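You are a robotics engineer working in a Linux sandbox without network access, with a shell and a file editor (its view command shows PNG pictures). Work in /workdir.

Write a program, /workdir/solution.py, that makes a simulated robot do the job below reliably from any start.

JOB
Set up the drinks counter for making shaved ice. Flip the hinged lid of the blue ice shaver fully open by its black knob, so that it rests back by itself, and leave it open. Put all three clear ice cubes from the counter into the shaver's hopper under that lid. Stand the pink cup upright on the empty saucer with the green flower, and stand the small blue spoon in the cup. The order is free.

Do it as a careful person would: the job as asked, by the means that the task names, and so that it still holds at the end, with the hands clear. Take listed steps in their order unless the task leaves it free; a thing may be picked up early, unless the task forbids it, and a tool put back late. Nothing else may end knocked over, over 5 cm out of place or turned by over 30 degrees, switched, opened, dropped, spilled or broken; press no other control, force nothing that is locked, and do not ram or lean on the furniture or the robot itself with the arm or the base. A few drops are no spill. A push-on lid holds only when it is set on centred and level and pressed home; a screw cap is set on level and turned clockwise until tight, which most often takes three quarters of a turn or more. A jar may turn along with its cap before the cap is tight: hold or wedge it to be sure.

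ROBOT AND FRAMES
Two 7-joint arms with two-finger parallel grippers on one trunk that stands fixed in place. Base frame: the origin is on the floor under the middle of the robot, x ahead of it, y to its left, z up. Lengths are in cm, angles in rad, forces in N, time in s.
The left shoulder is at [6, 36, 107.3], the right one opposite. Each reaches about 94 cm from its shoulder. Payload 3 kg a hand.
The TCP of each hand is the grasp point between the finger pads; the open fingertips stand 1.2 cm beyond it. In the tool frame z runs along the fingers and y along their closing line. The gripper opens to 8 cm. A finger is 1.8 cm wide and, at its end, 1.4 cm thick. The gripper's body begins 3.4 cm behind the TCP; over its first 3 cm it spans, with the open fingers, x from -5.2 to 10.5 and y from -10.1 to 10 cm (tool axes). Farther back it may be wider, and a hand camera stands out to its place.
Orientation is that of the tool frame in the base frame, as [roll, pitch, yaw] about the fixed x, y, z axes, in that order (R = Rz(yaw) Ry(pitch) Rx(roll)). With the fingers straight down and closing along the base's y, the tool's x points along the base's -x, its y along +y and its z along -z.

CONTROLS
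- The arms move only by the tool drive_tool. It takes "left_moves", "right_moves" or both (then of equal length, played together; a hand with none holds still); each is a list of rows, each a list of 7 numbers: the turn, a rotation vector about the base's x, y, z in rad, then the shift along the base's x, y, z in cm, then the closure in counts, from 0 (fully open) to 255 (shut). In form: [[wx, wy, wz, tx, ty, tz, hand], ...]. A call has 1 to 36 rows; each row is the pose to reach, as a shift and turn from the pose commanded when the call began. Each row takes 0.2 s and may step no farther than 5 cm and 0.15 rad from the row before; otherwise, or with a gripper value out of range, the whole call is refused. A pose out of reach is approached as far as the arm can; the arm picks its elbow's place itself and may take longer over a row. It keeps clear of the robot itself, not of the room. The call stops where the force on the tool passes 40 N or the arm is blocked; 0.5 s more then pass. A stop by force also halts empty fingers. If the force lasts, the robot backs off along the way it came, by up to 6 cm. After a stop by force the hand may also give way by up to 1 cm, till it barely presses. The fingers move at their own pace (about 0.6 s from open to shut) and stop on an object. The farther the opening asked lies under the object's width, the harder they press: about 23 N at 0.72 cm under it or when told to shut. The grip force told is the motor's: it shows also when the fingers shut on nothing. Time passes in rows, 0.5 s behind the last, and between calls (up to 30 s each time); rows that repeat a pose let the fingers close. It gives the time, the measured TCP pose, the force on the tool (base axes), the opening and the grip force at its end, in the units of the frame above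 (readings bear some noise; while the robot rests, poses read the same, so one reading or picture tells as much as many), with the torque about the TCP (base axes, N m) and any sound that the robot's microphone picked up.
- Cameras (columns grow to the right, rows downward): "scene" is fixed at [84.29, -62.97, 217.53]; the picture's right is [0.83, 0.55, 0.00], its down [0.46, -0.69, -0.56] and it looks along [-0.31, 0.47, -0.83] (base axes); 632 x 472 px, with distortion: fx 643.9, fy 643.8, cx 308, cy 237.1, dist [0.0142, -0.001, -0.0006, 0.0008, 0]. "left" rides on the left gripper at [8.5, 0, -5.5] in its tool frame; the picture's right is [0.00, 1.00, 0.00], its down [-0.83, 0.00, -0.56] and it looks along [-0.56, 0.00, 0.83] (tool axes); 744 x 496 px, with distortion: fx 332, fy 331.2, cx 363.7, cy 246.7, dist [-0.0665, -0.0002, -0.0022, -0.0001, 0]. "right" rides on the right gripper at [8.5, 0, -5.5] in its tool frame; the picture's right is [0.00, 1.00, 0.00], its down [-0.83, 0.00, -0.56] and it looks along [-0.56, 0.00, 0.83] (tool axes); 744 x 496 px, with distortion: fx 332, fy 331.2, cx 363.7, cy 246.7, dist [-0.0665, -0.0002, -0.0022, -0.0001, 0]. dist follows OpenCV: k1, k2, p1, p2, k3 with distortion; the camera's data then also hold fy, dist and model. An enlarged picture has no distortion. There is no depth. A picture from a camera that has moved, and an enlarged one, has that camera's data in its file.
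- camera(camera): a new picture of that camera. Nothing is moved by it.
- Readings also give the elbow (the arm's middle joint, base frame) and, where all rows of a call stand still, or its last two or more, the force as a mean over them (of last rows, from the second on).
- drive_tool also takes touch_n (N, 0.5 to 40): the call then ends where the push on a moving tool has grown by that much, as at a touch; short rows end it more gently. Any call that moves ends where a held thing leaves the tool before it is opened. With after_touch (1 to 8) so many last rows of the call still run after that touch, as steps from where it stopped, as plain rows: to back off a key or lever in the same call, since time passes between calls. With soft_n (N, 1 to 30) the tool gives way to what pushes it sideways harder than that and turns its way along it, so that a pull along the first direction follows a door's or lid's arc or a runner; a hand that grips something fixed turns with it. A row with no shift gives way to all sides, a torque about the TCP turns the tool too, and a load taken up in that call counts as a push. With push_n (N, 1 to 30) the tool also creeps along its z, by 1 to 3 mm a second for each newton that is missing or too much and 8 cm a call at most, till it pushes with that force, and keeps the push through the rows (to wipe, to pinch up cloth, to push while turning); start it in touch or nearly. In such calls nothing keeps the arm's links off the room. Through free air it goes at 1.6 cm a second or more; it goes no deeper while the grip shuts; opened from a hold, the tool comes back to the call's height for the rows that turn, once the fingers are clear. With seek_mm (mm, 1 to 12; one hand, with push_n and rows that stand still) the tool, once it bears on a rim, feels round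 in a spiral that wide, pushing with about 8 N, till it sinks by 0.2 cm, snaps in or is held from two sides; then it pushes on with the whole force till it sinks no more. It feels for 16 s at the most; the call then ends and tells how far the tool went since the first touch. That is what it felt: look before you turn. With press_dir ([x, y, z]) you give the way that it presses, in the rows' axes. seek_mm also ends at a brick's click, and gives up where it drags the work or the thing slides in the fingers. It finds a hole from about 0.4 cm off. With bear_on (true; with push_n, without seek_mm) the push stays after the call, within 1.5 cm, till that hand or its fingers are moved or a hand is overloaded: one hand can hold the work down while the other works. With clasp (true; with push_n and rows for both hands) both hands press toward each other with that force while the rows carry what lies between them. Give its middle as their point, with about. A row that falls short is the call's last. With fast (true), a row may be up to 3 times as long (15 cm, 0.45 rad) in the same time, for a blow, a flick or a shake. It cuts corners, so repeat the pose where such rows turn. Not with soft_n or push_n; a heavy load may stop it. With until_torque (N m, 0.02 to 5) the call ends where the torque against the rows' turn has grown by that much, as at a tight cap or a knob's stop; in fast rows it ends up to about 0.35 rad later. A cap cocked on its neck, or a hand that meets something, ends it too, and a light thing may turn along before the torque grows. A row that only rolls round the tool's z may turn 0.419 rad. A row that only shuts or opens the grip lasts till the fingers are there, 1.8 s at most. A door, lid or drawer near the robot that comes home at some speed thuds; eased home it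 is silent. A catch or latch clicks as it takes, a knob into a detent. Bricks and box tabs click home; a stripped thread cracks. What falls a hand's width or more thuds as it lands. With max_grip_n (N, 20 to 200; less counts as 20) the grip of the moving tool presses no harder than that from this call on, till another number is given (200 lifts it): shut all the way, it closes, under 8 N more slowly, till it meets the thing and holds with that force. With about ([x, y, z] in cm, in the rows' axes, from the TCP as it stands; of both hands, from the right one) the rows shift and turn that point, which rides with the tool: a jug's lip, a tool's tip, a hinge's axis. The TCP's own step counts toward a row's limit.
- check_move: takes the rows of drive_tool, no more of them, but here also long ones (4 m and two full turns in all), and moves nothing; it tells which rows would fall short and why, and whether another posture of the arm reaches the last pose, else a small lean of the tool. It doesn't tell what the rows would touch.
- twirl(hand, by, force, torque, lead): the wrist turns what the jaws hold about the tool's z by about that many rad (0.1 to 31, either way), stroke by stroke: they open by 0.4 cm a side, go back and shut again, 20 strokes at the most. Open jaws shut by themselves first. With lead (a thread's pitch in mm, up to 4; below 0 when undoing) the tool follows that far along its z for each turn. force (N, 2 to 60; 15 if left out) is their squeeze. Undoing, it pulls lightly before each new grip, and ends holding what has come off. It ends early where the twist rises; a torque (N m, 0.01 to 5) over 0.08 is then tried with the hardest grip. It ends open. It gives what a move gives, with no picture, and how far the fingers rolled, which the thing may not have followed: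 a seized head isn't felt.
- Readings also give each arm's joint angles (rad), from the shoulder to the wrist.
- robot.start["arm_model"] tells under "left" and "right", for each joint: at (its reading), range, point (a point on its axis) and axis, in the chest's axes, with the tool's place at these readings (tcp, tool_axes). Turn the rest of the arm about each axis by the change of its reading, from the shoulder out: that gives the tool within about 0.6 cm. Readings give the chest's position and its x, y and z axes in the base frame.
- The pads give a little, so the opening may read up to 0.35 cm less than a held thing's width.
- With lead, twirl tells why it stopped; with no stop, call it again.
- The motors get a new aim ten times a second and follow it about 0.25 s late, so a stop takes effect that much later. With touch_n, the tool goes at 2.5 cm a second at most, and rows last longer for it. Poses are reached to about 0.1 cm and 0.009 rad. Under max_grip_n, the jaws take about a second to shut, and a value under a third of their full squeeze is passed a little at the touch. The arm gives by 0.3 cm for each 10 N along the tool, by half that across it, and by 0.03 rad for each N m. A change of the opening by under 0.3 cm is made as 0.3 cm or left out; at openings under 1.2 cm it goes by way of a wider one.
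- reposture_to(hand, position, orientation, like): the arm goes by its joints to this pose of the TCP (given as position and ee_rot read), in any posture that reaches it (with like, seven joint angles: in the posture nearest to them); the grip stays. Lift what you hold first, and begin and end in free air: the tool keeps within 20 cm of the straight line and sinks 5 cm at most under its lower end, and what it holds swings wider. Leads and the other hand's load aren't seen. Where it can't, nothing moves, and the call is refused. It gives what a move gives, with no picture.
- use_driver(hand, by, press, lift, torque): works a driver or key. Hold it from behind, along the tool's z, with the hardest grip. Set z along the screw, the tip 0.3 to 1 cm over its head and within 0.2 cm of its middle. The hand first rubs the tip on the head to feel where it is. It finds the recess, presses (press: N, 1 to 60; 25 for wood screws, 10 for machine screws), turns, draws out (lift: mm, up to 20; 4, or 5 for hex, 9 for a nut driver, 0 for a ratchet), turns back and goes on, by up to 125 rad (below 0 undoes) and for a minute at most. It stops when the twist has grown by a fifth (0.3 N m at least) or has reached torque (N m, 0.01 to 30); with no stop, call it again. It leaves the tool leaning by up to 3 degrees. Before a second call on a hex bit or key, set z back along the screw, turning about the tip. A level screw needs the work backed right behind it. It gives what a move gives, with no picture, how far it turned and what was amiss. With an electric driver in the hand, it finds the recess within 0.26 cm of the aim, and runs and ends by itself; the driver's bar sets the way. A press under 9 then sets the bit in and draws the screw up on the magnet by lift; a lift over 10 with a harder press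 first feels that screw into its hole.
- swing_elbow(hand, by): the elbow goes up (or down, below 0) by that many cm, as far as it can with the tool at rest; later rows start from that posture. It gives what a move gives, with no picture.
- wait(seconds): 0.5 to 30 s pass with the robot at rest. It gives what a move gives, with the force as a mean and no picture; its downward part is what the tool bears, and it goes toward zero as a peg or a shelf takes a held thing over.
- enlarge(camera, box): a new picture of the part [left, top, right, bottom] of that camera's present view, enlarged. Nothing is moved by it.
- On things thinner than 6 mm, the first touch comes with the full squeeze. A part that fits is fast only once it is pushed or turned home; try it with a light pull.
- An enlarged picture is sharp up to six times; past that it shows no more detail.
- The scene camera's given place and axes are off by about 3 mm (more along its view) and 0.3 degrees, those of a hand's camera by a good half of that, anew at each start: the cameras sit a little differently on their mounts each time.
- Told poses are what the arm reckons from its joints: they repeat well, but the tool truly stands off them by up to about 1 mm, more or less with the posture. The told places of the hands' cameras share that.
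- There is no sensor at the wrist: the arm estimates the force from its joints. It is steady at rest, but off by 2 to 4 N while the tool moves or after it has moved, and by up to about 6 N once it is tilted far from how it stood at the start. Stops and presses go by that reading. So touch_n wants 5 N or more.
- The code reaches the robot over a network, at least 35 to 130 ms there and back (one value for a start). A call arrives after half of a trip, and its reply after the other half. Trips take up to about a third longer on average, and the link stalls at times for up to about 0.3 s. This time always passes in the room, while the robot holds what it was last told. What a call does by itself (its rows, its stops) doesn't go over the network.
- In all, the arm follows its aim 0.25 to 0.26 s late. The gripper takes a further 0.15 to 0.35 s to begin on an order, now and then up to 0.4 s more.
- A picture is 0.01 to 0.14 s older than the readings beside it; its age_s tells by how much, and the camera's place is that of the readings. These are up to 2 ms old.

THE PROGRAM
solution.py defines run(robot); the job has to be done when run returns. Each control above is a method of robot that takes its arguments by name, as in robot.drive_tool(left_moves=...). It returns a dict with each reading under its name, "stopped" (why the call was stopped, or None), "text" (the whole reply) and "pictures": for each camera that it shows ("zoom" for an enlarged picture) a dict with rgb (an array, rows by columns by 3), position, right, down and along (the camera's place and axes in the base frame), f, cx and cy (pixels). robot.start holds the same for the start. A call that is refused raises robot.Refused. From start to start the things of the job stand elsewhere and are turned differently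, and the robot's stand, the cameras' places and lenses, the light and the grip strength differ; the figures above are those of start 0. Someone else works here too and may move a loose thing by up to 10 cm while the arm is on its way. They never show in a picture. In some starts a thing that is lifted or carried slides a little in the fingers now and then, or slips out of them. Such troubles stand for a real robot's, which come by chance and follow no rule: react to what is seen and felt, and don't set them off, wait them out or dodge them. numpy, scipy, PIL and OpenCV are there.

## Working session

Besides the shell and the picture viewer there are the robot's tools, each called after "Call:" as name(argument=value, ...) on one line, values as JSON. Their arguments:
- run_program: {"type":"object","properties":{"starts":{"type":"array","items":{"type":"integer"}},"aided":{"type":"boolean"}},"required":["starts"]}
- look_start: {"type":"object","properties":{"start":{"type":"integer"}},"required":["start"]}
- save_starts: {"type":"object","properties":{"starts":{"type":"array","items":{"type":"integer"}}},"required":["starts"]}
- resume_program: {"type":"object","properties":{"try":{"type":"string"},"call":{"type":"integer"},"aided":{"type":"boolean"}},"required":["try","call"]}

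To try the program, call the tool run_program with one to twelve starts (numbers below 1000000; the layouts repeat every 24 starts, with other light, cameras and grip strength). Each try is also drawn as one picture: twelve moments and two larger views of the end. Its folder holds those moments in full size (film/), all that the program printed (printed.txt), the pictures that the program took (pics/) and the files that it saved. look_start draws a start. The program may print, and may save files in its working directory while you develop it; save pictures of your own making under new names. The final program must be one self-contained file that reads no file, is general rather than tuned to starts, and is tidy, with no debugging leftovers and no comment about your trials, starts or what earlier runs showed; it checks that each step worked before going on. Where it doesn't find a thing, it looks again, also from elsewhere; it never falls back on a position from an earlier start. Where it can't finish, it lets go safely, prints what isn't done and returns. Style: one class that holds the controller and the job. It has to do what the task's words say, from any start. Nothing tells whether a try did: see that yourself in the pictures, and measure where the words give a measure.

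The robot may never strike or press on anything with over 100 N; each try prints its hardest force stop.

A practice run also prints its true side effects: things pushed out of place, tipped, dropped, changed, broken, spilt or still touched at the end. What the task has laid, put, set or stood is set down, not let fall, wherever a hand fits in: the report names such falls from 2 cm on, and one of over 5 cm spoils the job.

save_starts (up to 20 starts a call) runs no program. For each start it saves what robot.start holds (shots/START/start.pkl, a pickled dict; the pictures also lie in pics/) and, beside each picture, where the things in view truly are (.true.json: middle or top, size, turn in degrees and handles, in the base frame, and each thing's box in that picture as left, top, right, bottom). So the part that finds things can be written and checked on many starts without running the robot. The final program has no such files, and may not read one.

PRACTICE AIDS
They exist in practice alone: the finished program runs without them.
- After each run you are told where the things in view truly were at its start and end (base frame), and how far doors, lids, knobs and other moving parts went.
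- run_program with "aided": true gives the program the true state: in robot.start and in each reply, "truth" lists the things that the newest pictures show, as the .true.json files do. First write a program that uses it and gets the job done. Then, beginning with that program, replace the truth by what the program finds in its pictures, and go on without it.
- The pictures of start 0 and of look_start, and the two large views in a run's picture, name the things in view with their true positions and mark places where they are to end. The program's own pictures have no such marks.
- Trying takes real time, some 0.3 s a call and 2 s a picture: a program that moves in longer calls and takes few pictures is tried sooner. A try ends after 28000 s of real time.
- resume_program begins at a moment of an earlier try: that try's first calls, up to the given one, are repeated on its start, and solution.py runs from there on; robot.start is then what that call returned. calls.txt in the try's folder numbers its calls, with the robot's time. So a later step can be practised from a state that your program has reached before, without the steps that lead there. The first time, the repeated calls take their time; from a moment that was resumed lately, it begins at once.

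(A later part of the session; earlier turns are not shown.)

Call:
run_program(starts=[131,132,133,134,135,136,137,138,139,140,141,142])

```text
start 131: the program ran to its end; ended at 313 s after 168 calls; force stops 0; side effects: none; picture: runs/022_start131/film.png
truly, at the start (base frame, cm): ice shaver lid middle [64.8, -13.0, 116.5], turned to -0.0 degrees (shut 0.0, open 110.0); ice cube middle [45.9, -1.8, 91.3], turned -141.0 degrees; ice shaver hopper top [65.0, -13.0, 110.4], turned -90.0 degrees; ice cube middle [50.2, -10.5, 91.3], turned 34.0 degrees; ice cube middle [54.9, 6.8, 91.3], turned 110.0 degrees; sundae cup middle [46.5, -26.8, 93.3], turned 155.0 degrees; talavera saucer middle [47.9, 21.4, 91.0], turned -6.0 degrees; enamel spoon middle [42.3, -15.9, 90.2], turned 6.0 degrees; sundae cup top [46.5, -26.8, 90.4], turned 155.0 degrees
truly, at the end (base frame, cm): ice shaver lid middle [72.9, -13.0, 121.9], turned to 109.7 degrees (shut 0.0, open 110.0); ice cube middle [63.2, -12.9, 111.7], turned 161.0 degrees; ice shaver hopper top [65.1, -13.0, 110.4], turned -90.0 degrees; ice cube middle [67.1, -14.3, 111.8], turned 176.0 degrees; ice cube middle [67.6, -13.6, 114.5], turned 75.0 degrees; sundae cup middle [47.9, 21.5, 94.3], turned 154.0 degrees; talavera saucer middle [47.9, 21.4, 91.0], turned -6.0 degrees; enamel spoon middle [46.6, 19.5, 96.0], turned 59.0 degrees; sundae cup top [47.9, 21.5, 91.4], turned 154.0 degrees
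truly, parts that move: ice shaver lid turns from 0 (shut) to 110 (open) degrees: -0 at the start, -0 to 109.7 on the way, 109.7 at the end; ice shaver crank turns from 0 (shut) to 360 (open) degrees: 0 at the start, 0 to 0 on the way, 0 at the end; rotary grater crank turns from 0 (shut) to 360 (open) degrees: 0 at the start, 0 to 0 on the way, 0 at the end; fourth drinks drawer slides from 0 (shut) to 340 (open) mm: 0 at the start, 0 to 0 on the way, 0 at the end
Setback: the right hand was held up (stopped in row 5 (right hand): the force on the tool changed by as much as was asked; the commanded pose now lies on the row's line, as far along as the tool got).
Done: the lid is fully open.
Done: all ice cubes are in the hopper.
Done: the cup stands on the saucer.
Done: the spoon stands in the cup.

start 132: the program ran to its end; ended at 260 s after 163 calls; force stops 0; side effects: none; picture: runs/022_start132/film.png
truly, at the start (base frame, cm): ice shaver lid middle [69.8, -8.0, 116.5], turned to -0.0 degrees (shut 0.0, open 110.0); ice cube middle [48.0, 9.3, 91.3], turned -67.0 degrees; ice shaver hopper top [70.0, -8.0, 110.4], turned -90.0 degrees; ice cube middle [74.8, 15.7, 91.3], turned 180.0 degrees; ice cube middle [61.1, 13.2, 91.3], turned -48.0 degrees; sundae cup middle [49.0, -25.1, 93.3], turned -138.0 degrees; talavera saucer middle [51.8, 29.7, 91.0], turned 173.0 degrees; enamel spoon middle [46.4, -9.5, 90.2], turned -119.0 degrees; sundae cup top [49.0, -25.1, 90.4], turned -138.0 degrees; ice shaver crank middle [70.0, -18.5, 114.4], turned to 0.0 degrees (shut 0.0, open 360.0)
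truly, at the end (base frame, cm): ice shaver lid middle [77.8, -8.0, 121.9], turned to 110.0 degrees (shut 0.0, open 110.0); ice cube middle [72.9, -10.0, 111.7], turned -152.0 degrees; ice shaver hopper top [70.0, -8.0, 110.4], turned -90.0 degrees; ice cube middle [70.4, -6.2, 111.7], turned -56.0 degrees; ice cube middle [67.4, -7.8, 111.7], turned -35.0 degrees; sundae cup middle [51.8, 29.8, 94.3], turned -134.0 degrees; talavera saucer middle [51.8, 29.7, 91.0], turned 173.0 degrees; enamel spoon middle [50.1, 31.5, 96.0], turned -44.0 degrees; sundae cup top [51.8, 29.8, 91.4], turned -134.0 degrees
truly, parts that move: ice shaver lid turns from 0 (shut) to 110 (open) degrees: -0 at the start, -0 to 110 on the way, 110 at the end; ice shaver crank turns from 0 (shut) to 360 (open) degrees: 0 at the start, 0 to 0 on the way, -0 at the end; rotary grater crank turns from 0 (shut) to 360 (open) degrees: 0 at the start, 0 to 0 on the way, 0 at the end; street window right first slat turns from 0 (shut) to 88 (open) degrees: 0 at the start, 0 to 0 on the way, 0 at the end; street window right second slat turns from 0 (shut) to 88 (open) degrees: 0 at the start, 0 to 0 on the way, 0 at the end; fourth drinks drawer slides from 0 (shut) to 340 (open) mm: 0 at the start, 0 to 0 on the way, 0 at the end; third drinks drawer slides from 0 (shut) to 340 (open) mm: 0 at the start, 0 to 0 on the way, 0 at the end
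Done: the lid is fully open.
Done: all ice cubes are in the hopper.
Done: the cup stands on the saucer.
Done: the spoon stands in the cup.

start 133: the program ran to its end; ended at 258 s after 152 calls; force stops 0; side effects: none; picture: runs/022_start133/film.png
truly, at the start (base frame, cm): ice shaver lid middle [54.8, -3.0, 116.5], turned to -0.0 degrees (shut 0.0, open 110.0); ice cube middle [51.8, 18.5, 91.3], turned -13.0 degrees; ice shaver hopper top [55.0, -3.0, 110.4], turned -90.0 degrees; ice cube middle [31.9, 13.9, 91.3], turned 125.0 degrees; ice cube middle [53.2, 9.4, 91.3], turned -102.0 degrees; sundae cup middle [37.0, -15.0, 93.3], turned 90.0 degrees; talavera saucer middle [35.4, 32.1, 91.0], turned 97.0 degrees; enamel spoon middle [30.4, -1.4, 90.2], turned 60.0 degrees; sundae cup top [37.0, -15.0, 90.4], turned 90.0 degrees; ice shaver crank middle [55.0, -13.5, 114.4], turned to 0.0 degrees (shut 0.0, open 360.0); rotary grater crank middle [65.9, 35.0, 110.9], turned to 0.0 degrees (shut 0.0, open 360.0); rotary grater middle [57.5, 35.0, 102.7], turned -90.0 degrees
truly, at the end (base frame, cm): ice shaver lid middle [62.8, -3.0, 121.9], turned to 109.6 degrees (shut 0.0, open 110.0); ice cube middle [52.4, -3.6, 111.8], turned -24.0 degrees; ice shaver hopper top [55.0, -3.0, 110.4], turned -90.0 degrees; ice cube middle [58.1, -4.2, 114.2], turned -18.0 degrees; ice cube middle [56.5, -3.0, 111.7], turned -52.0 degrees; sundae cup middle [35.1, 32.0, 94.3], turned 97.0 degrees; talavera saucer middle [35.4, 32.1, 91.0], turned 97.0 degrees; enamel spoon middle [33.0, 30.8, 95.9], turned 30.0 degrees; sundae cup top [35.1, 32.0, 91.4], turned 97.0 degrees; ice shaver crank middle [55.0, -13.5, 114.4], turned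 to 0.0 degrees (shut 0.0, open 360.0)
truly, parts that move: ice shaver lid turns from 0 (shut) to 110 (open) degrees: -0 at the start, -0 to 109.6 on the way, 109.6 at the end; ice shaver crank turns from 0 (shut) to 360 (open) degrees: 0 at the start, 0 to 0 on the way, 0 at the end; rotary grater crank turns from 0 (shut) to 360 (open) degrees: 0 at the start, 0 to 0 on the way, 0 at the end; street window right first slat turns from 0 (shut) to 88 (open) degrees: 0 at the start, 0 to 0 on the way, 0 at the end; street window left first slat turns from 0 (shut) to 88 (open) degrees: 0 at the start, 0 to 0 on the way, 0 at the end; street window left lever turns from -44 (shut) to 44 (open) degrees: -44 at the start, -44 to -44 on the way, -44 at the end; street window right second slat turns from 0 (shut) to 88 (open) degrees: 0 at the start, 0 to 0 on the way, 0 at the end; fourth drinks drawer slides from 0 (shut) to 340 (open) mm: 0 at the start, 0 to 0 on the way, 0 at the end
Done: the lid is fully open.
Done: all ice cubes are in the hopper.
Done: the cup stands on the saucer.
Done: the spoon stands in the cup.

start 134: the program ran to its end; ended at 307 s after 168 calls; force stops 0; side effects: none; picture: runs/022_start134/film.png
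truly, at the start (base frame, cm): ice shaver lid middle [54.8, -3.0, 116.5], turned to -0.0 degrees (shut 0.0, open 110.0); ice cube middle [54.8, 20.5, 91.3], turned -96.0 degrees; ice cube middle [35.4, 19.8, 91.3], turned -49.0 degrees; ice cube middle [64.6, 9.7, 91.3], turned -141.0 degrees; sundae cup middle [51.6, -18.9, 93.3], turned 172.0 degrees; talavera saucer middle [43.5, 35.0, 91.0], turned 112.0 degrees; enamel spoon middle [39.1, 11.3, 90.2], turned -173.0 degrees; sundae cup top [51.6, -18.9, 90.4], turned 172.0 degrees; ice shaver crank middle [55.0, -13.5, 114.4], turned to 0.0 degrees (shut 0.0, open 360.0)
truly, at the end (base frame, cm): ice shaver lid middle [62.9, -3.0, 121.9], turned to 110.0 degrees (shut 0.0, open 110.0); ice cube middle [58.2, -3.9, 111.8], turned -132.0 degrees; ice shaver hopper top [55.1, -3.1, 110.4], turned -90.0 degrees; ice cube middle [52.4, -2.7, 111.8], turned -23.0 degrees; ice cube middle [55.8, -1.9, 111.7], turned -35.0 degrees; sundae cup middle [43.5, 35.0, 94.3], turned 139.0 degrees; talavera saucer middle [43.5, 35.0, 91.0], turned 112.0 degrees; enamel spoon middle [41.1, 35.0, 95.9], turned 0.0 degrees; sundae cup top [43.5, 35.0, 91.4], turned 139.0 degrees; ice shaver crank middle [55.1, -13.6, 114.4], turned to 0.0 degrees (shut 0.0, open 360.0)
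truly, parts that move: ice shaver lid turns from 0 (shut) to 110 (open) degrees: -0 at the start, -0 to 110 on the way, 110 at the end; ice shaver crank turns from 0 (shut) to 360 (open) degrees: 0 at the start, 0 to 0 on the way, 0 at the end; street window right first slat turns from 0 (shut) to 88 (open) degrees: 0 at the start, 0 to 0 on the way, 0 at the end; rotary grater crank turns from 0 (shut) to 360 (open) degrees: 0 at the start, 0 to 0 on the way, 0 at the end; street window left first slat turns from 0 (shut) to 88 (open) degrees: 0 at the start, 0 to 0 on the way, 0 at the end; street window right second slat turns from 0 (shut) to 88 (open) degrees: 0 at the start, 0 to 0 on the way, 0 at the end; fourth drinks drawer slides from 0 (shut) to 340 (open) mm: 0 at the start, 0 to 0 on the way, 0 at the end; third drinks drawer slides from 0 (shut) to 340 (open) mm: 0 at the start, 0 to 0 on the way, 0 at the end
Done: the lid is fully open.
Done: all ice cubes are in the hopper.
Done: the cup stands on the saucer.
Done: the spoon stands in the cup.

start 135: the program ran to its end; ended at 261 s after 151 calls; force stops 0; side effects: none; picture: runs/022_start135/film.png
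truly, at the start (base frame, cm): ice shaver lid middle [63.3, -18.0, 116.5], turned to -0.0 degrees (shut 0.0, open 110.0); ice cube middle [26.4, 2.1, 91.3], turned 126.0 degrees; ice shaver hopper top [63.5, -18.0, 110.4], turned -90.0 degrees; ice cube middle [26.0, 11.3, 91.3], turned 88.0 degrees; ice cube middle [53.8, 4.4, 91.3], turned -140.0 degrees; sundae cup middle [36.9, -9.2, 93.3], turned 172.0 degrees; talavera saucer middle [41.5, 18.1, 91.0], turned 169.0 degrees; enamel spoon middle [39.1, -33.1, 90.2], turned 68.0 degrees; sundae cup top [36.9, -9.2, 90.4], turned 172.0 degrees; ice shaver crank middle [63.5, -28.5, 114.4], turned to -0.0 degrees (shut 0.0, open 360.0)
truly, at the end (base frame, cm): ice shaver lid middle [71.3, -18.0, 121.9], turned to 110.0 degrees (shut 0.0, open 110.0); ice cube middle [60.0, -17.8, 111.8], turned -79.0 degrees; ice shaver hopper top [63.5, -18.0, 110.4], turned -90.0 degrees; ice cube middle [64.6, -19.0, 111.7], turned 4.0 degrees; ice cube middle [64.5, -15.5, 111.8], turned 171.0 degrees; sundae cup middle [41.2, 18.2, 94.3], turned 164.0 degrees; talavera saucer middle [41.5, 18.1, 91.0], turned 169.0 degrees; enamel spoon middle [41.2, 20.6, 95.9], turned -91.0 degrees; sundae cup top [41.2, 18.2, 91.4], turned 164.0 degrees; ice shaver crank middle [63.5, -28.5, 114.4], turned to 0.0 degrees (shut 0.0, open 360.0)
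truly, parts that move: ice shaver lid turns from 0 (shut) to 110 (open) degrees: -0 at the start, -0 to 110 on the way, 110 at the end; ice shaver crank turns from 0 (shut) to 360 (open) degrees: -0 at the start, -0 to -0 on the way, 0 at the end; rotary grater crank turns from 0 (shut) to 360 (open) degrees: 0 at the start, 0 to 0 on the way, 0 at the end; street window left first slat turns from 0 (shut) to 88 (open) degrees: 0 at the start, 0 to 0 on the way, 0 at the end; street window left second slat turns from 0 (shut) to 88 (open) degrees: 0 at the start, 0 to 0 on the way, 0 at the end; street window right first slat turns from 0 (shut) to 88 (open) degrees: 0 at the start, 0 to 0 on the way, 0 at the end; street window right second slat turns from 0 (shut) to 88 (open) degrees: 0 at the start, 0 to 0 on the way, 0 at the end; fourth drinks drawer slides from 0 (shut) to 340 (open) mm: 0 at the start, 0 to 0 on the way, 0 at the end
Done: the lid is fully open.
Done: all ice cubes are in the hopper.
Done: the cup stands on the saucer.
Done: the spoon stands in the cup.

start 136: the program ran to its end; ended at 253 s after 152 calls; force stops 0; side effects: none; picture: runs/022_start136/film.png
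truly, at the start (base frame, cm): ice shaver lid middle [68.0, -3.0, 116.5], turned to -0.0 degrees (shut 0.0, open 110.0); ice cube middle [51.4, 17.1, 91.3], turned 11.0 degrees; ice cube middle [71.0, 17.8, 91.3], turned 42.0 degrees; ice cube middle [55.0, -3.8, 91.3], turned -95.0 degrees; sundae cup middle [47.4, -13.7, 93.3], turned -92.0 degrees; talavera saucer middle [40.1, 33.1, 91.0], turned 69.0 degrees; enamel spoon middle [33.0, -4.9, 90.2], turned 0.0 degrees; sundae cup top [47.4, -13.7, 90.4], turned -92.0 degrees; ice shaver crank middle [68.2, -13.5, 114.4], turned to -0.0 degrees (shut 0.0, open 360.0)
truly, at the end (base frame, cm): ice shaver lid middle [76.0, -3.0, 121.9], turned to 110.0 degrees (shut 0.0, open 110.0); ice cube middle [69.8, -3.5, 111.7], turned -91.0 degrees; ice shaver hopper top [68.2, -3.0, 110.4], turned -90.0 degrees; ice cube middle [65.3, -3.1, 111.7], turned -175.0 degrees; ice cube middle [67.6, -2.8, 114.3], turned -128.0 degrees; sundae cup middle [40.5, 33.2, 94.3], turned -95.0 degrees; talavera saucer middle [40.1, 33.1, 91.0], turned 69.0 degrees; enamel spoon middle [38.1, 32.8, 96.0], turned 16.0 degrees; sundae cup top [40.5, 33.2, 91.4], turned -95.0 degrees
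truly, parts that move: ice shaver lid turns from 0 (shut) to 110 (open) degrees: -0 at the start, -0 to 110 on the way, 110 at the end; ice shaver crank turns from 0 (shut) to 360 (open) degrees: -0 at the start, -0 to -0 on the way, 0 at the end; street window right first slat turns from 0 (shut) to 88 (open) degrees: 0 at the start, 0 to 0 on the way, 0 at the end; rotary grater crank turns from 0 (shut) to 360 (open) degrees: 0 at the start, 0 to 0 on the way, 0 at the end; street window left first slat turns from 0 (shut) to 88 (open) degrees: 0 at the start, 0 to 0 on the way, 0 at the end; street window left lever turns from -44 (shut) to 44 (open) degrees: -44 at the start, -44 to -44 on the way, -44 at the end; street window right second slat turns from 0 (shut) to 88 (open) degrees: 0 at the start, 0 to 0 on the way, 0 at the end; fourth drinks drawer slides from 0 (shut) to 340 (open) mm: 0 at the start, 0 to 0 on the way, 0 at the end
Done: the lid is fully open.
Done: all ice cubes are in the hopper.
Done: the cup stands on the saucer.
Done: the spoon stands in the cup.

start 137: the program ran to its end; ended at 302 s after 168 calls; force stops 0; side effects: none; picture: runs/022_start137/film.png
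truly, at the start (base frame, cm): ice shaver lid middle [64.8, -8.0, 116.5], turned to -0.0 degrees (shut 0.0, open 110.0); ice cube middle [44.7, 10.1, 91.3], turned -85.0 degrees; ice shaver hopper top [65.0, -8.0, 110.4], turned -90.0 degrees; ice cube middle [46.3, 15.6, 91.3], turned -172.0 degrees; ice cube middle [82.3, 9.6, 91.3], turned 131.0 degrees; sundae cup middle [45.9, -22.2, 93.3], turned 46.0 degrees; talavera saucer middle [53.5, 30.0, 91.0], turned 112.0 degrees; enamel spoon middle [45.7, 2.6, 90.2], turned 151.0 degrees; sundae cup top [45.9, -22.2, 90.4], turned 46.0 degrees; ice shaver crank middle [65.0, -18.5, 114.4], turned to 0.0 degrees (shut 0.0, open 360.0); ice shaver middle [65.0, -8.0, 103.0], turned -90.0 degrees
truly, at the end (base frame, cm): ice shaver lid middle [72.8, -8.0, 121.9], turned to 109.1 degrees (shut 0.0, open 110.0); ice cube middle [67.5, -9.0, 114.3], turned -14.0 degrees; ice shaver hopper top [65.1, -8.0, 110.4], turned -90.0 degrees; ice cube middle [62.8, -8.7, 111.7], turned 104.0 degrees; ice cube middle [67.0, -7.8, 111.7], turned 153.0 degrees; sundae cup middle [53.3, 29.8, 94.3], turned 74.0 degrees; talavera saucer middle [53.5, 30.0, 91.0], turned 112.0 degrees; enamel spoon middle [50.9, 29.8, 95.9], turned -1.0 degrees; sundae cup top [53.3, 29.8, 91.4], turned 74.0 degrees
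truly, parts that move: ice shaver lid turns from 0 (shut) to 110 (open) degrees: -0 at the start, -0 to 109.1 on the way, 109.1 at the end; ice shaver crank turns from 0 (shut) to 360 (open) degrees: 0 at the start, -0.1 to 0 on the way, -0.1 at the end; rotary grater crank turns from 0 (shut) to 360 (open) degrees: 0 at the start, 0 to 0 on the way, 0 at the end; street window right first slat turns from 0 (shut) to 88 (open) degrees: 0 at the start, 0 to 0 on the way, 0 at the end; street window right second slat turns from 0 (shut) to 88 (open) degrees: 0 at the start, 0 to 0 on the way, 0 at the end; street window left first slat turns from 0 (shut) to 88 (open) degrees: 0 at the start, 0 to 0 on the way, 0 at the end; fourth drinks drawer slides from 0 (shut) to 340 (open) mm: 0 at the start, 0 to 0 on the way, 0 at the end; street window left second slat turns from 0 (shut) to 88 (open) degrees: 0 at the start, 0 to 0 on the way, 0 at the end
Done: the lid is fully open.
Done: all ice cubes are in the hopper.
Done: the cup stands on the saucer.
Done: the spoon stands in the cup.

start 138: the program ran to its end; ended at 262 s after 160 calls; force stops 0; side effects: none; picture: runs/022_start138/film.png
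truly, at the start (base frame, cm): ice shaver lid middle [69.2, -8.0, 116.5], turned to -0.0 degrees (shut 0.0, open 110.0); ice cube middle [31.2, -2.9, 91.3], turned -8.0 degrees; ice cube middle [58.3, 10.6, 91.3], turned 143.0 degrees; ice cube middle [71.9, 11.9, 91.3], turned -166.0 degrees; sundae cup middle [51.8, -24.7, 93.3], turned 81.0 degrees; talavera saucer middle [43.3, 18.9, 91.0], turned 146.0 degrees; enamel spoon middle [43.7, -19.7, 90.2], turned -91.0 degrees; sundae cup top [51.8, -24.7, 90.4], turned 81.0 degrees
truly, at the end (base frame, cm): ice shaver lid middle [77.2, -8.0, 121.9], turned to 110.0 degrees (shut 0.0, open 110.0); ice cube middle [69.3, -7.9, 111.8], turned 56.0 degrees; ice shaver hopper top [69.4, -8.0, 110.4], turned -90.0 degrees; ice cube middle [70.0, -8.9, 114.5], turned 145.0 degrees; ice cube middle [72.5, -9.1, 111.8], turned 178.0 degrees; sundae cup middle [43.3, 19.0, 94.3], turned 90.0 degrees; talavera saucer middle [43.3, 18.9, 91.0], turned 146.0 degrees; enamel spoon middle [41.2, 20.2, 95.9], turned -29.0 degrees; sundae cup top [43.3, 19.0, 91.4], turned 90.0 degrees
truly, parts that move: ice shaver lid turns from 0 (shut) to 110 (open) degrees: -0 at the start, -0 to 110 on the way, 110 at the end; ice shaver crank turns from 0 (shut) to 360 (open) degrees: -0 at the start, -0 to -0 on the way, 0 at the end; street window right first slat turns from 0 (shut) to 88 (open) degrees: 0 at the start, 0 to 0 on the way, 0 at the end; rotary grater crank turns from 0 (shut) to 360 (open) degrees: 0 at the start, 0 to 0 on the way, 0 at the end; street window left first slat turns from 0 (shut) to 88 (open) degrees: 0 at the start, 0 to 0 on the way, 0 at the end; street window right second slat turns from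 0 (shut) to 88 (open) degrees: 0 at the start, 0 to 0 on the way, 0 at the end; street window left second slat turns from 0 (shut) to 88 (open) degrees: 0 at the start, 0 to 0 on the way, 0 at the end; fourth drinks drawer slides from 0 (shut) to 340 (open) mm: 0 at the start, 0 to 0 on the way, 0 at the end
Done: the lid is fully open.
Done: all ice cubes are in the hopper.
Done: the cup stands on the saucer.
Done: the spoon stands in the cup.

start 139: the program ran to its end; ended at 312 s after 175 calls; force stops 0; side effects: none; picture: runs/022_start139/film.png
truly, at the start (base frame, cm): ice shaver lid middle [64.8, -13.0, 116.5], turned to -0.0 degrees (shut 0.0, open 110.0); ice cube middle [47.4, -7.8, 91.3], turned 4.0 degrees; ice cube middle [56.6, 1.6, 91.3], turned -90.0 degrees; ice cube middle [42.0, 8.1, 91.3], turned 19.0 degrees; sundae cup middle [42.2, -25.9, 93.3], turned 51.0 degrees; talavera saucer middle [43.8, 25.5, 91.0], turned 85.0 degrees; enamel spoon middle [39.7, -5.6, 90.2], turned 70.0 degrees; sundae cup top [42.2, -25.9, 90.4], turned 51.0 degrees; ice shaver crank middle [65.0, -23.5, 114.4], turned to 0.0 degrees (shut 0.0, open 360.0)
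truly, at the end (base frame, cm): ice shaver lid middle [72.8, -13.0, 121.9], turned to 109.8 degrees (shut 0.0, open 110.0); ice cube middle [63.0, -12.7, 111.7], turned -19.0 degrees; ice shaver hopper top [65.0, -13.0, 110.4], turned -90.0 degrees; ice cube middle [67.5, -13.8, 114.3], turned -11.0 degrees; ice cube middle [67.2, -13.2, 111.7], turned 47.0 degrees; sundae cup middle [43.8, 25.3, 94.3], turned 49.0 degrees; talavera saucer middle [43.8, 25.5, 91.0], turned 85.0 degrees; enamel spoon middle [42.4, 23.4, 95.9], turned 59.0 degrees; sundae cup top [43.8, 25.3, 91.4], turned 49.0 degrees
truly, parts that move: ice shaver lid turns from 0 (shut) to 110 (open) degrees: -0 at the start, -0 to 109.8 on the way, 109.8 at the end; ice shaver crank turns from 0 (shut) to 360 (open) degrees: 0 at the start, 0 to 0 on the way, -0 at the end; rotary grater crank turns from 0 (shut) to 360 (open) degrees: 0 at the start, 0 to 0 on the way, 0 at the end; fourth drinks drawer slides from 0 (shut) to 340 (open) mm: 0 at the start, 0 to 0 on the way, 0 at the end; third drinks drawer slides from 0 (shut) to 340 (open) mm: 0 at the start, 0 to 0 on the way, 0 at the end
Setback: the fingers did not close on the spoon.
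Done: the lid is fully open.
Done: all ice cubes are in the hopper.
Done: the cup stands on the saucer.
Done: the spoon stands in the cup.

start 140: the program ran to its end; ended at 329 s after 183 calls; force stops 0; side effects: none; picture: runs/022_start140/film.png
truly, at the start (base frame, cm): ice shaver lid middle [54.8, -13.0, 116.5], turned to -0.0 degrees (shut 0.0, open 110.0); ice cube middle [48.9, -0.9, 91.3], turned -78.0 degrees; ice shaver hopper top [55.0, -13.0, 110.4], turned -90.0 degrees; ice cube middle [29.0, -6.7, 91.3], turned 168.0 degrees; ice cube middle [38.9, -7.9, 91.3], turned -47.0 degrees; sundae cup middle [40.3, -30.1, 93.3], turned 127.0 degrees; talavera saucer middle [43.5, 25.0, 91.0], turned 113.0 degrees; enamel spoon middle [35.3, -14.9, 90.2], turned 17.0 degrees; sundae cup top [40.3, -30.1, 90.4], turned 127.0 degrees; ice shaver crank middle [55.0, -23.5, 114.4], turned to 0.0 degrees (shut 0.0, open 360.0); rotary grater crank middle [65.9, 25.0, 110.9], turned to 0.0 degrees (shut 0.0, open 360.0)
truly, at the end (base frame, cm): ice shaver lid middle [62.7, -13.0, 121.9], turned to 110.0 degrees (shut 0.0, open 110.0); ice cube middle [55.2, -12.1, 111.7], turned -28.0 degrees; ice shaver hopper top [54.9, -13.1, 110.4], turned -90.0 degrees; ice cube middle [57.2, -14.7, 111.8], turned 152.0 degrees; ice cube middle [51.9, -12.7, 111.8], turned -23.0 degrees; sundae cup middle [43.6, 24.9, 94.3], turned 166.0 degrees; talavera saucer middle [43.5, 25.0, 91.0], turned 113.0 degrees; enamel spoon middle [41.2, 25.0, 96.0], turned 0.0 degrees; sundae cup top [43.6, 24.9, 91.4], turned 166.0 degrees; ice shaver crank middle [55.0, -23.6, 114.4], turned to 0.0 degrees (shut 0.0, open 360.0)
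truly, parts that move: ice shaver lid turns from 0 (shut) to 110 (open) degrees: -0 at the start, -0 to 110 on the way, 110 at the end; ice shaver crank turns from 0 (shut) to 360 (open) degrees: 0 at the start, 0 to 0 on the way, 0 at the end; rotary grater crank turns from 0 (shut) to 360 (open) degrees: 0 at the start, 0 to 0 on the way, 0 at the end; street window left first slat turns from 0 (shut) to 88 (open) degrees: 0 at the start, 0 to 0 on the way, 0 at the end; street window right first slat turns from 0 (shut) to 88 (open) degrees: 0 at the start, 0 to 0 on the way, 0 at the end; street window right second slat turns from 0 (shut) to 88 (open) degrees: 0 at the start, 0 to 0 on the way, 0 at the end; fourth drinks drawer slides from 0 (shut) to 340 (open) mm: 0 at the start, 0 to 0 on the way, 0 at the end; third drinks drawer slides from 0 (shut) to 340 (open) mm: 0 at the start, 0 to 0 on the way, 0 at the end
Setback: the fingers did not close on the spoon.
Done: the lid is fully open.
Done: all ice cubes are in the hopper.
Done: the cup stands on the saucer.
Done: the spoon stands in the cup.

start 141: the program ran to its end; ended at 264 s after 152 calls; force stops 0; side effects: none; picture: runs/022_start141/film.png
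truly, at the start (base frame, cm): ice shaver lid middle [78.6, -13.0, 116.5], turned to -0.0 degrees (shut 0.0, open 110.0); ice cube middle [53.5, 3.2, 91.3], turned 131.0 degrees; ice cube middle [70.5, -0.3, 91.3], turned 57.0 degrees; ice cube middle [70.5, 11.9, 91.3], turned -113.0 degrees; sundae cup middle [54.7, -27.5, 93.3], turned -2.0 degrees; talavera saucer middle [55.6, 19.7, 91.0], turned 71.0 degrees; enamel spoon middle [57.3, -11.8, 90.2], turned -89.0 degrees; sundae cup top [54.7, -27.5, 90.4], turned -2.0 degrees
truly, at the end (base frame, cm): ice shaver lid middle [86.6, -13.0, 121.9], turned to 110.0 degrees (shut 0.0, open 110.0); ice cube middle [80.6, -15.9, 111.8], turned -135.0 degrees; ice shaver hopper top [78.8, -13.0, 110.4], turned -90.0 degrees; ice cube middle [75.7, -13.4, 112.3], turned 176.0 degrees; ice cube middle [79.0, -12.6, 111.8], turned 83.0 degrees; sundae cup middle [55.5, 19.7, 94.3], turned -4.0 degrees; talavera saucer middle [55.6, 19.7, 91.0], turned 71.0 degrees; enamel spoon middle [54.8, 22.0, 95.9], turned -75.0 degrees; sundae cup top [55.5, 19.7, 91.4], turned -4.0 degrees
truly, parts that move: ice shaver lid turns from 0 (shut) to 110 (open) degrees: -0 at the start, -0 to 110 on the way, 110 at the end; ice shaver crank turns from 0 (shut) to 360 (open) degrees: -0 at the start, -0 to -0 on the way, 0 at the end; rotary grater crank turns from 0 (shut) to 360 (open) degrees: 0 at the start, 0 to 0 on the way, 0 at the end; street window right first slat turns from 0 (shut) to 88 (open) degrees: 0 at the start, 0 to 0 on the way, 0 at the end; street window left first slat turns from 0 (shut) to 88 (open) degrees: 0 at the start, 0 to 0 on the way, 0 at the end; street window right second slat turns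 from 0 (shut) to 88 (open) degrees: 0 at the start, 0 to 0 on the way, 0 at the end; fourth drinks drawer slides from 0 (shut) to 340 (open) mm: 0 at the start, 0 to 0 on the way, 0 at the end; third drinks drawer slides from 0 (shut) to 340 (open) mm: 0 at the start, 0 to 0 on the way, 0 at the end
Done: the lid is fully open.
Done: all ice cubes are in the hopper.
Done: the cup stands on the saucer.
Done: the spoon stands in the cup.

start 142: the program ran to its end; ended at 280 s after 167 calls; force stops 0; side effects: none; picture: runs/022_start142/film.png
truly, at the start (base frame, cm): ice shaver lid middle [77.8, -13.0, 116.5], turned to -0.0 degrees (shut 0.0, open 110.0); ice cube middle [52.6, 3.3, 91.3], turned -116.0 degrees; ice cube middle [81.0, 13.9, 91.3], turned 116.0 degrees; ice cube middle [52.2, 11.4, 91.3], turned 117.0 degrees; sundae cup middle [45.6, -15.7, 93.3], turned -101.0 degrees; talavera saucer middle [66.4, 25.0, 91.0], turned 112.0 degrees; enamel spoon middle [63.5, -15.9, 90.2], turned -75.0 degrees; sundae cup top [45.6, -15.7, 90.4], turned -101.0 degrees
truly, at the end (base frame, cm): ice shaver lid middle [85.8, -13.0, 121.9], turned to 110.0 degrees (shut 0.0, open 110.0); ice cube middle [79.1, -14.2, 111.7], turned 134.0 degrees; ice shaver hopper top [78.0, -13.0, 110.4], turned -90.0 degrees; ice cube middle [77.9, -13.5, 114.4], turned -65.0 degrees; ice cube middle [74.3, -13.9, 111.8], turned -88.0 degrees; sundae cup middle [66.2, 25.0, 94.3], turned -78.0 degrees; talavera saucer middle [66.4, 25.0, 91.0], turned 113.0 degrees; enamel spoon middle [63.8, 25.0, 95.9], turned -1.0 degrees; sundae cup top [66.2, 25.0, 91.4], turned -78.0 degrees
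truly, parts that move: ice shaver lid turns from 0 (shut) to 110 (open) degrees: -0 at the start, -0 to 110 on the way, 110 at the end; ice shaver crank turns from 0 (shut) to 360 (open) degrees: -0 at the start, -0 to -0 on the way, 0 at the end; rotary grater crank turns from 0 (shut) to 360 (open) degrees: 0 at the start, 0 to 0 on the way, 0 at the end; street window left first slat turns from 0 (shut) to 88 (open) degrees: 0 at the start, 0 to 0 on the way, 0 at the end; fourth drinks drawer slides from 0 (shut) to 340 (open) mm: 0 at the start, 0 to 0 on the way, 0 at the end; third drinks drawer slides from 0 (shut) to 340 (open) mm: 0 at the start, 0 to 0 on the way, 0 at the end
Done: the lid is fully open.
Done: all ice cubes are in the hopper.
Done: the cup stands on the saucer.
Done: the spoon stands in the cup.
```

View /workdir/runs/022_start131/film.png

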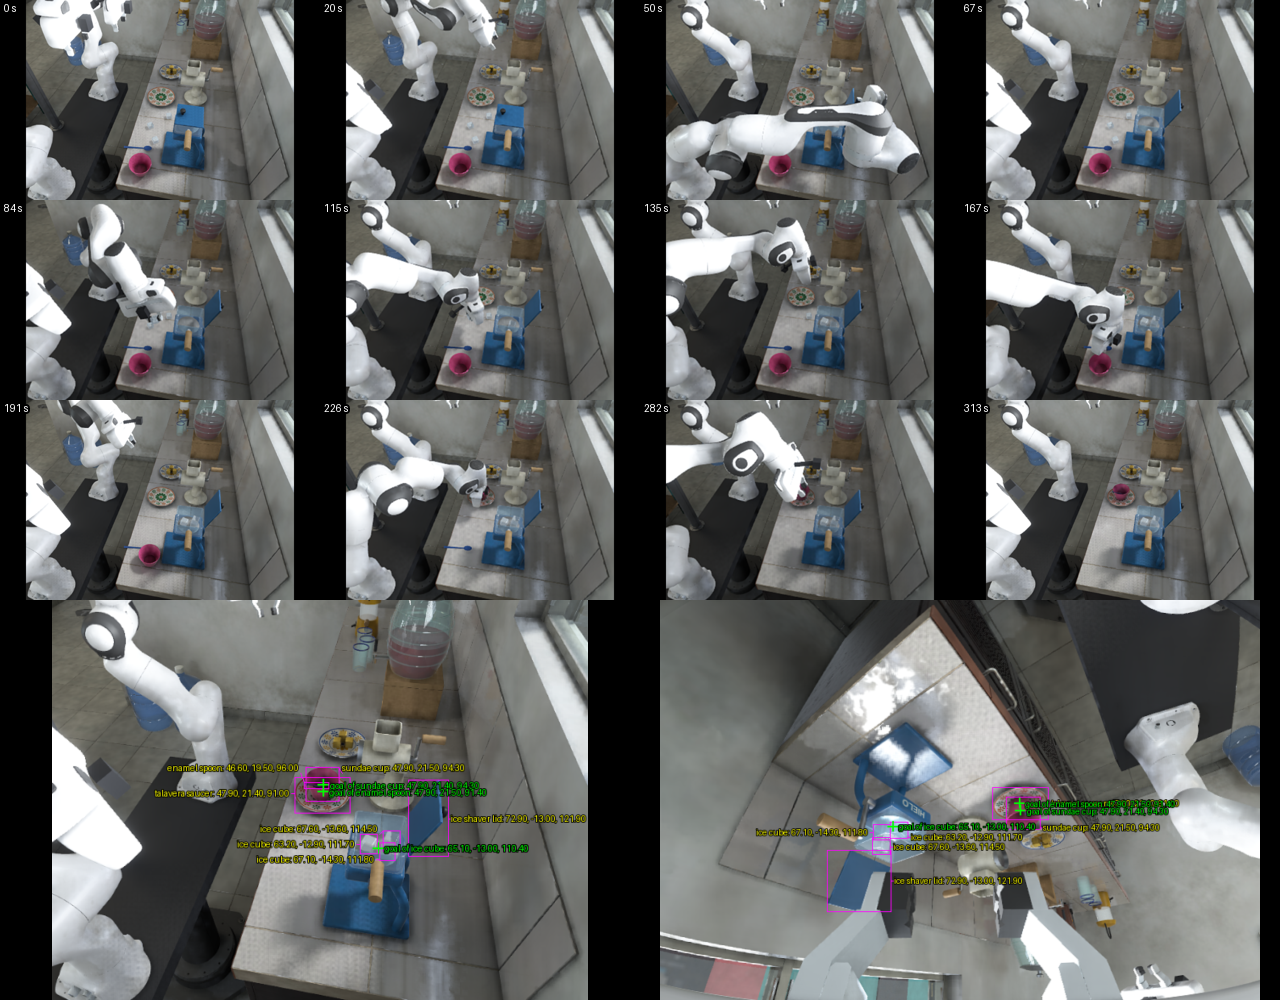

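```bash
cd /workdir && ls runs/022_start131 runs/022_start131/film && cat runs/022_start131/calls.txt | cut -c1-220 | sed -n 1,175p | grep -n -iE "stop|touch" | head -40
```

```text
runs/022_start131:
calls.txt
film
film.png
pics
printed.txt
solution.py

runs/022_start131/film:
00_0s.png
01_20s.png
02_50s.png
03_67s.png
04_84s.png
05_115s.png
06_135s.png
07_167s.png
08_191s.png
09_226s.png
10_282s.png
11_313s.png
```

```bash
cd /workdir && sed -n 88,120p runs/022_start131/calls.txt | cut -c1-260; ls runs/022_start131/pics | grep png | tr '\n' ' '
```

```text
88 158.7 s drive_tool
89 162.2 s drive_tool
90 163.4 s reposture_to
91 165.4 s reposture_to
92 167.4 s reposture_to
93 167.5 s camera
94 171.5 s drive_tool
95 174.4 s drive_tool
96 176.1 s drive_tool
97 180.7 s reposture_to
98 180.8 s camera
99 182.9 s reposture_to
100 183.0 s camera
101 185.9 s reposture_to
102 188.8 s reposture_to
103 188.9 s camera
104 190.3 s reposture_to
105 190.4 s camera
106 190.5 s camera
107 203.1 s reposture_to
108 205.3 s reposture_to
109 205.4 s camera
110 208.7 s drive_tool
111 212.1 s drive_tool
112 213.3 s drive_tool
113 214.7 s drive_tool
114 219.6 s drive_tool
115 219.7 s camera
116 219.9 s enlarge
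117 221.5 s drive_tool
118 223.1 s drive_tool
119 225.3 s drive_tool
120 226.5 s drive_tool
000_left.png 000_right.png 000_scene.png 004_right.png 007_right.png 011_left.png 013_left.png 014_scene.png 018_right.png 019_zoom.png 023_right.png 024_zoom.png 035_right.png 036_zoom.png 045_left.png 056_left.png 057_zoom.png 070_right.png 080_right.png 081_zoom.png 094_right.png 102_right.png 103_zoom.png 117_right.png 123_right.png 125_right.png 128_left.png 131_left.png 132_scene.png 136_right.png 143_right.png 144_zoom.png 152_right.png 159_left.png 169_left.png 170_zoom.png 180_right.png 182_right.png 183_zoom.png 185_right.png 188_right.png 191_left.png 193_left.png 194_scene.png 199_right.png 
```

```bash
cd /workdir && rm -f v/a.png && python3 -c "
from PIL import Image
d='runs/022_start131/pics/'
names=['117_right','123_right','125_right','136_right']
ims=[Image.open(d+n+'.png').convert('RGB').resize((620,413)) for n in names]
W=Image.new('RGB',(1240,826))
for i,im in enumerate(ims): W.paste(im,((i%2)*620,(i//2)*413))
W.save('v/a.png')
"
```

```text
(no output)
```

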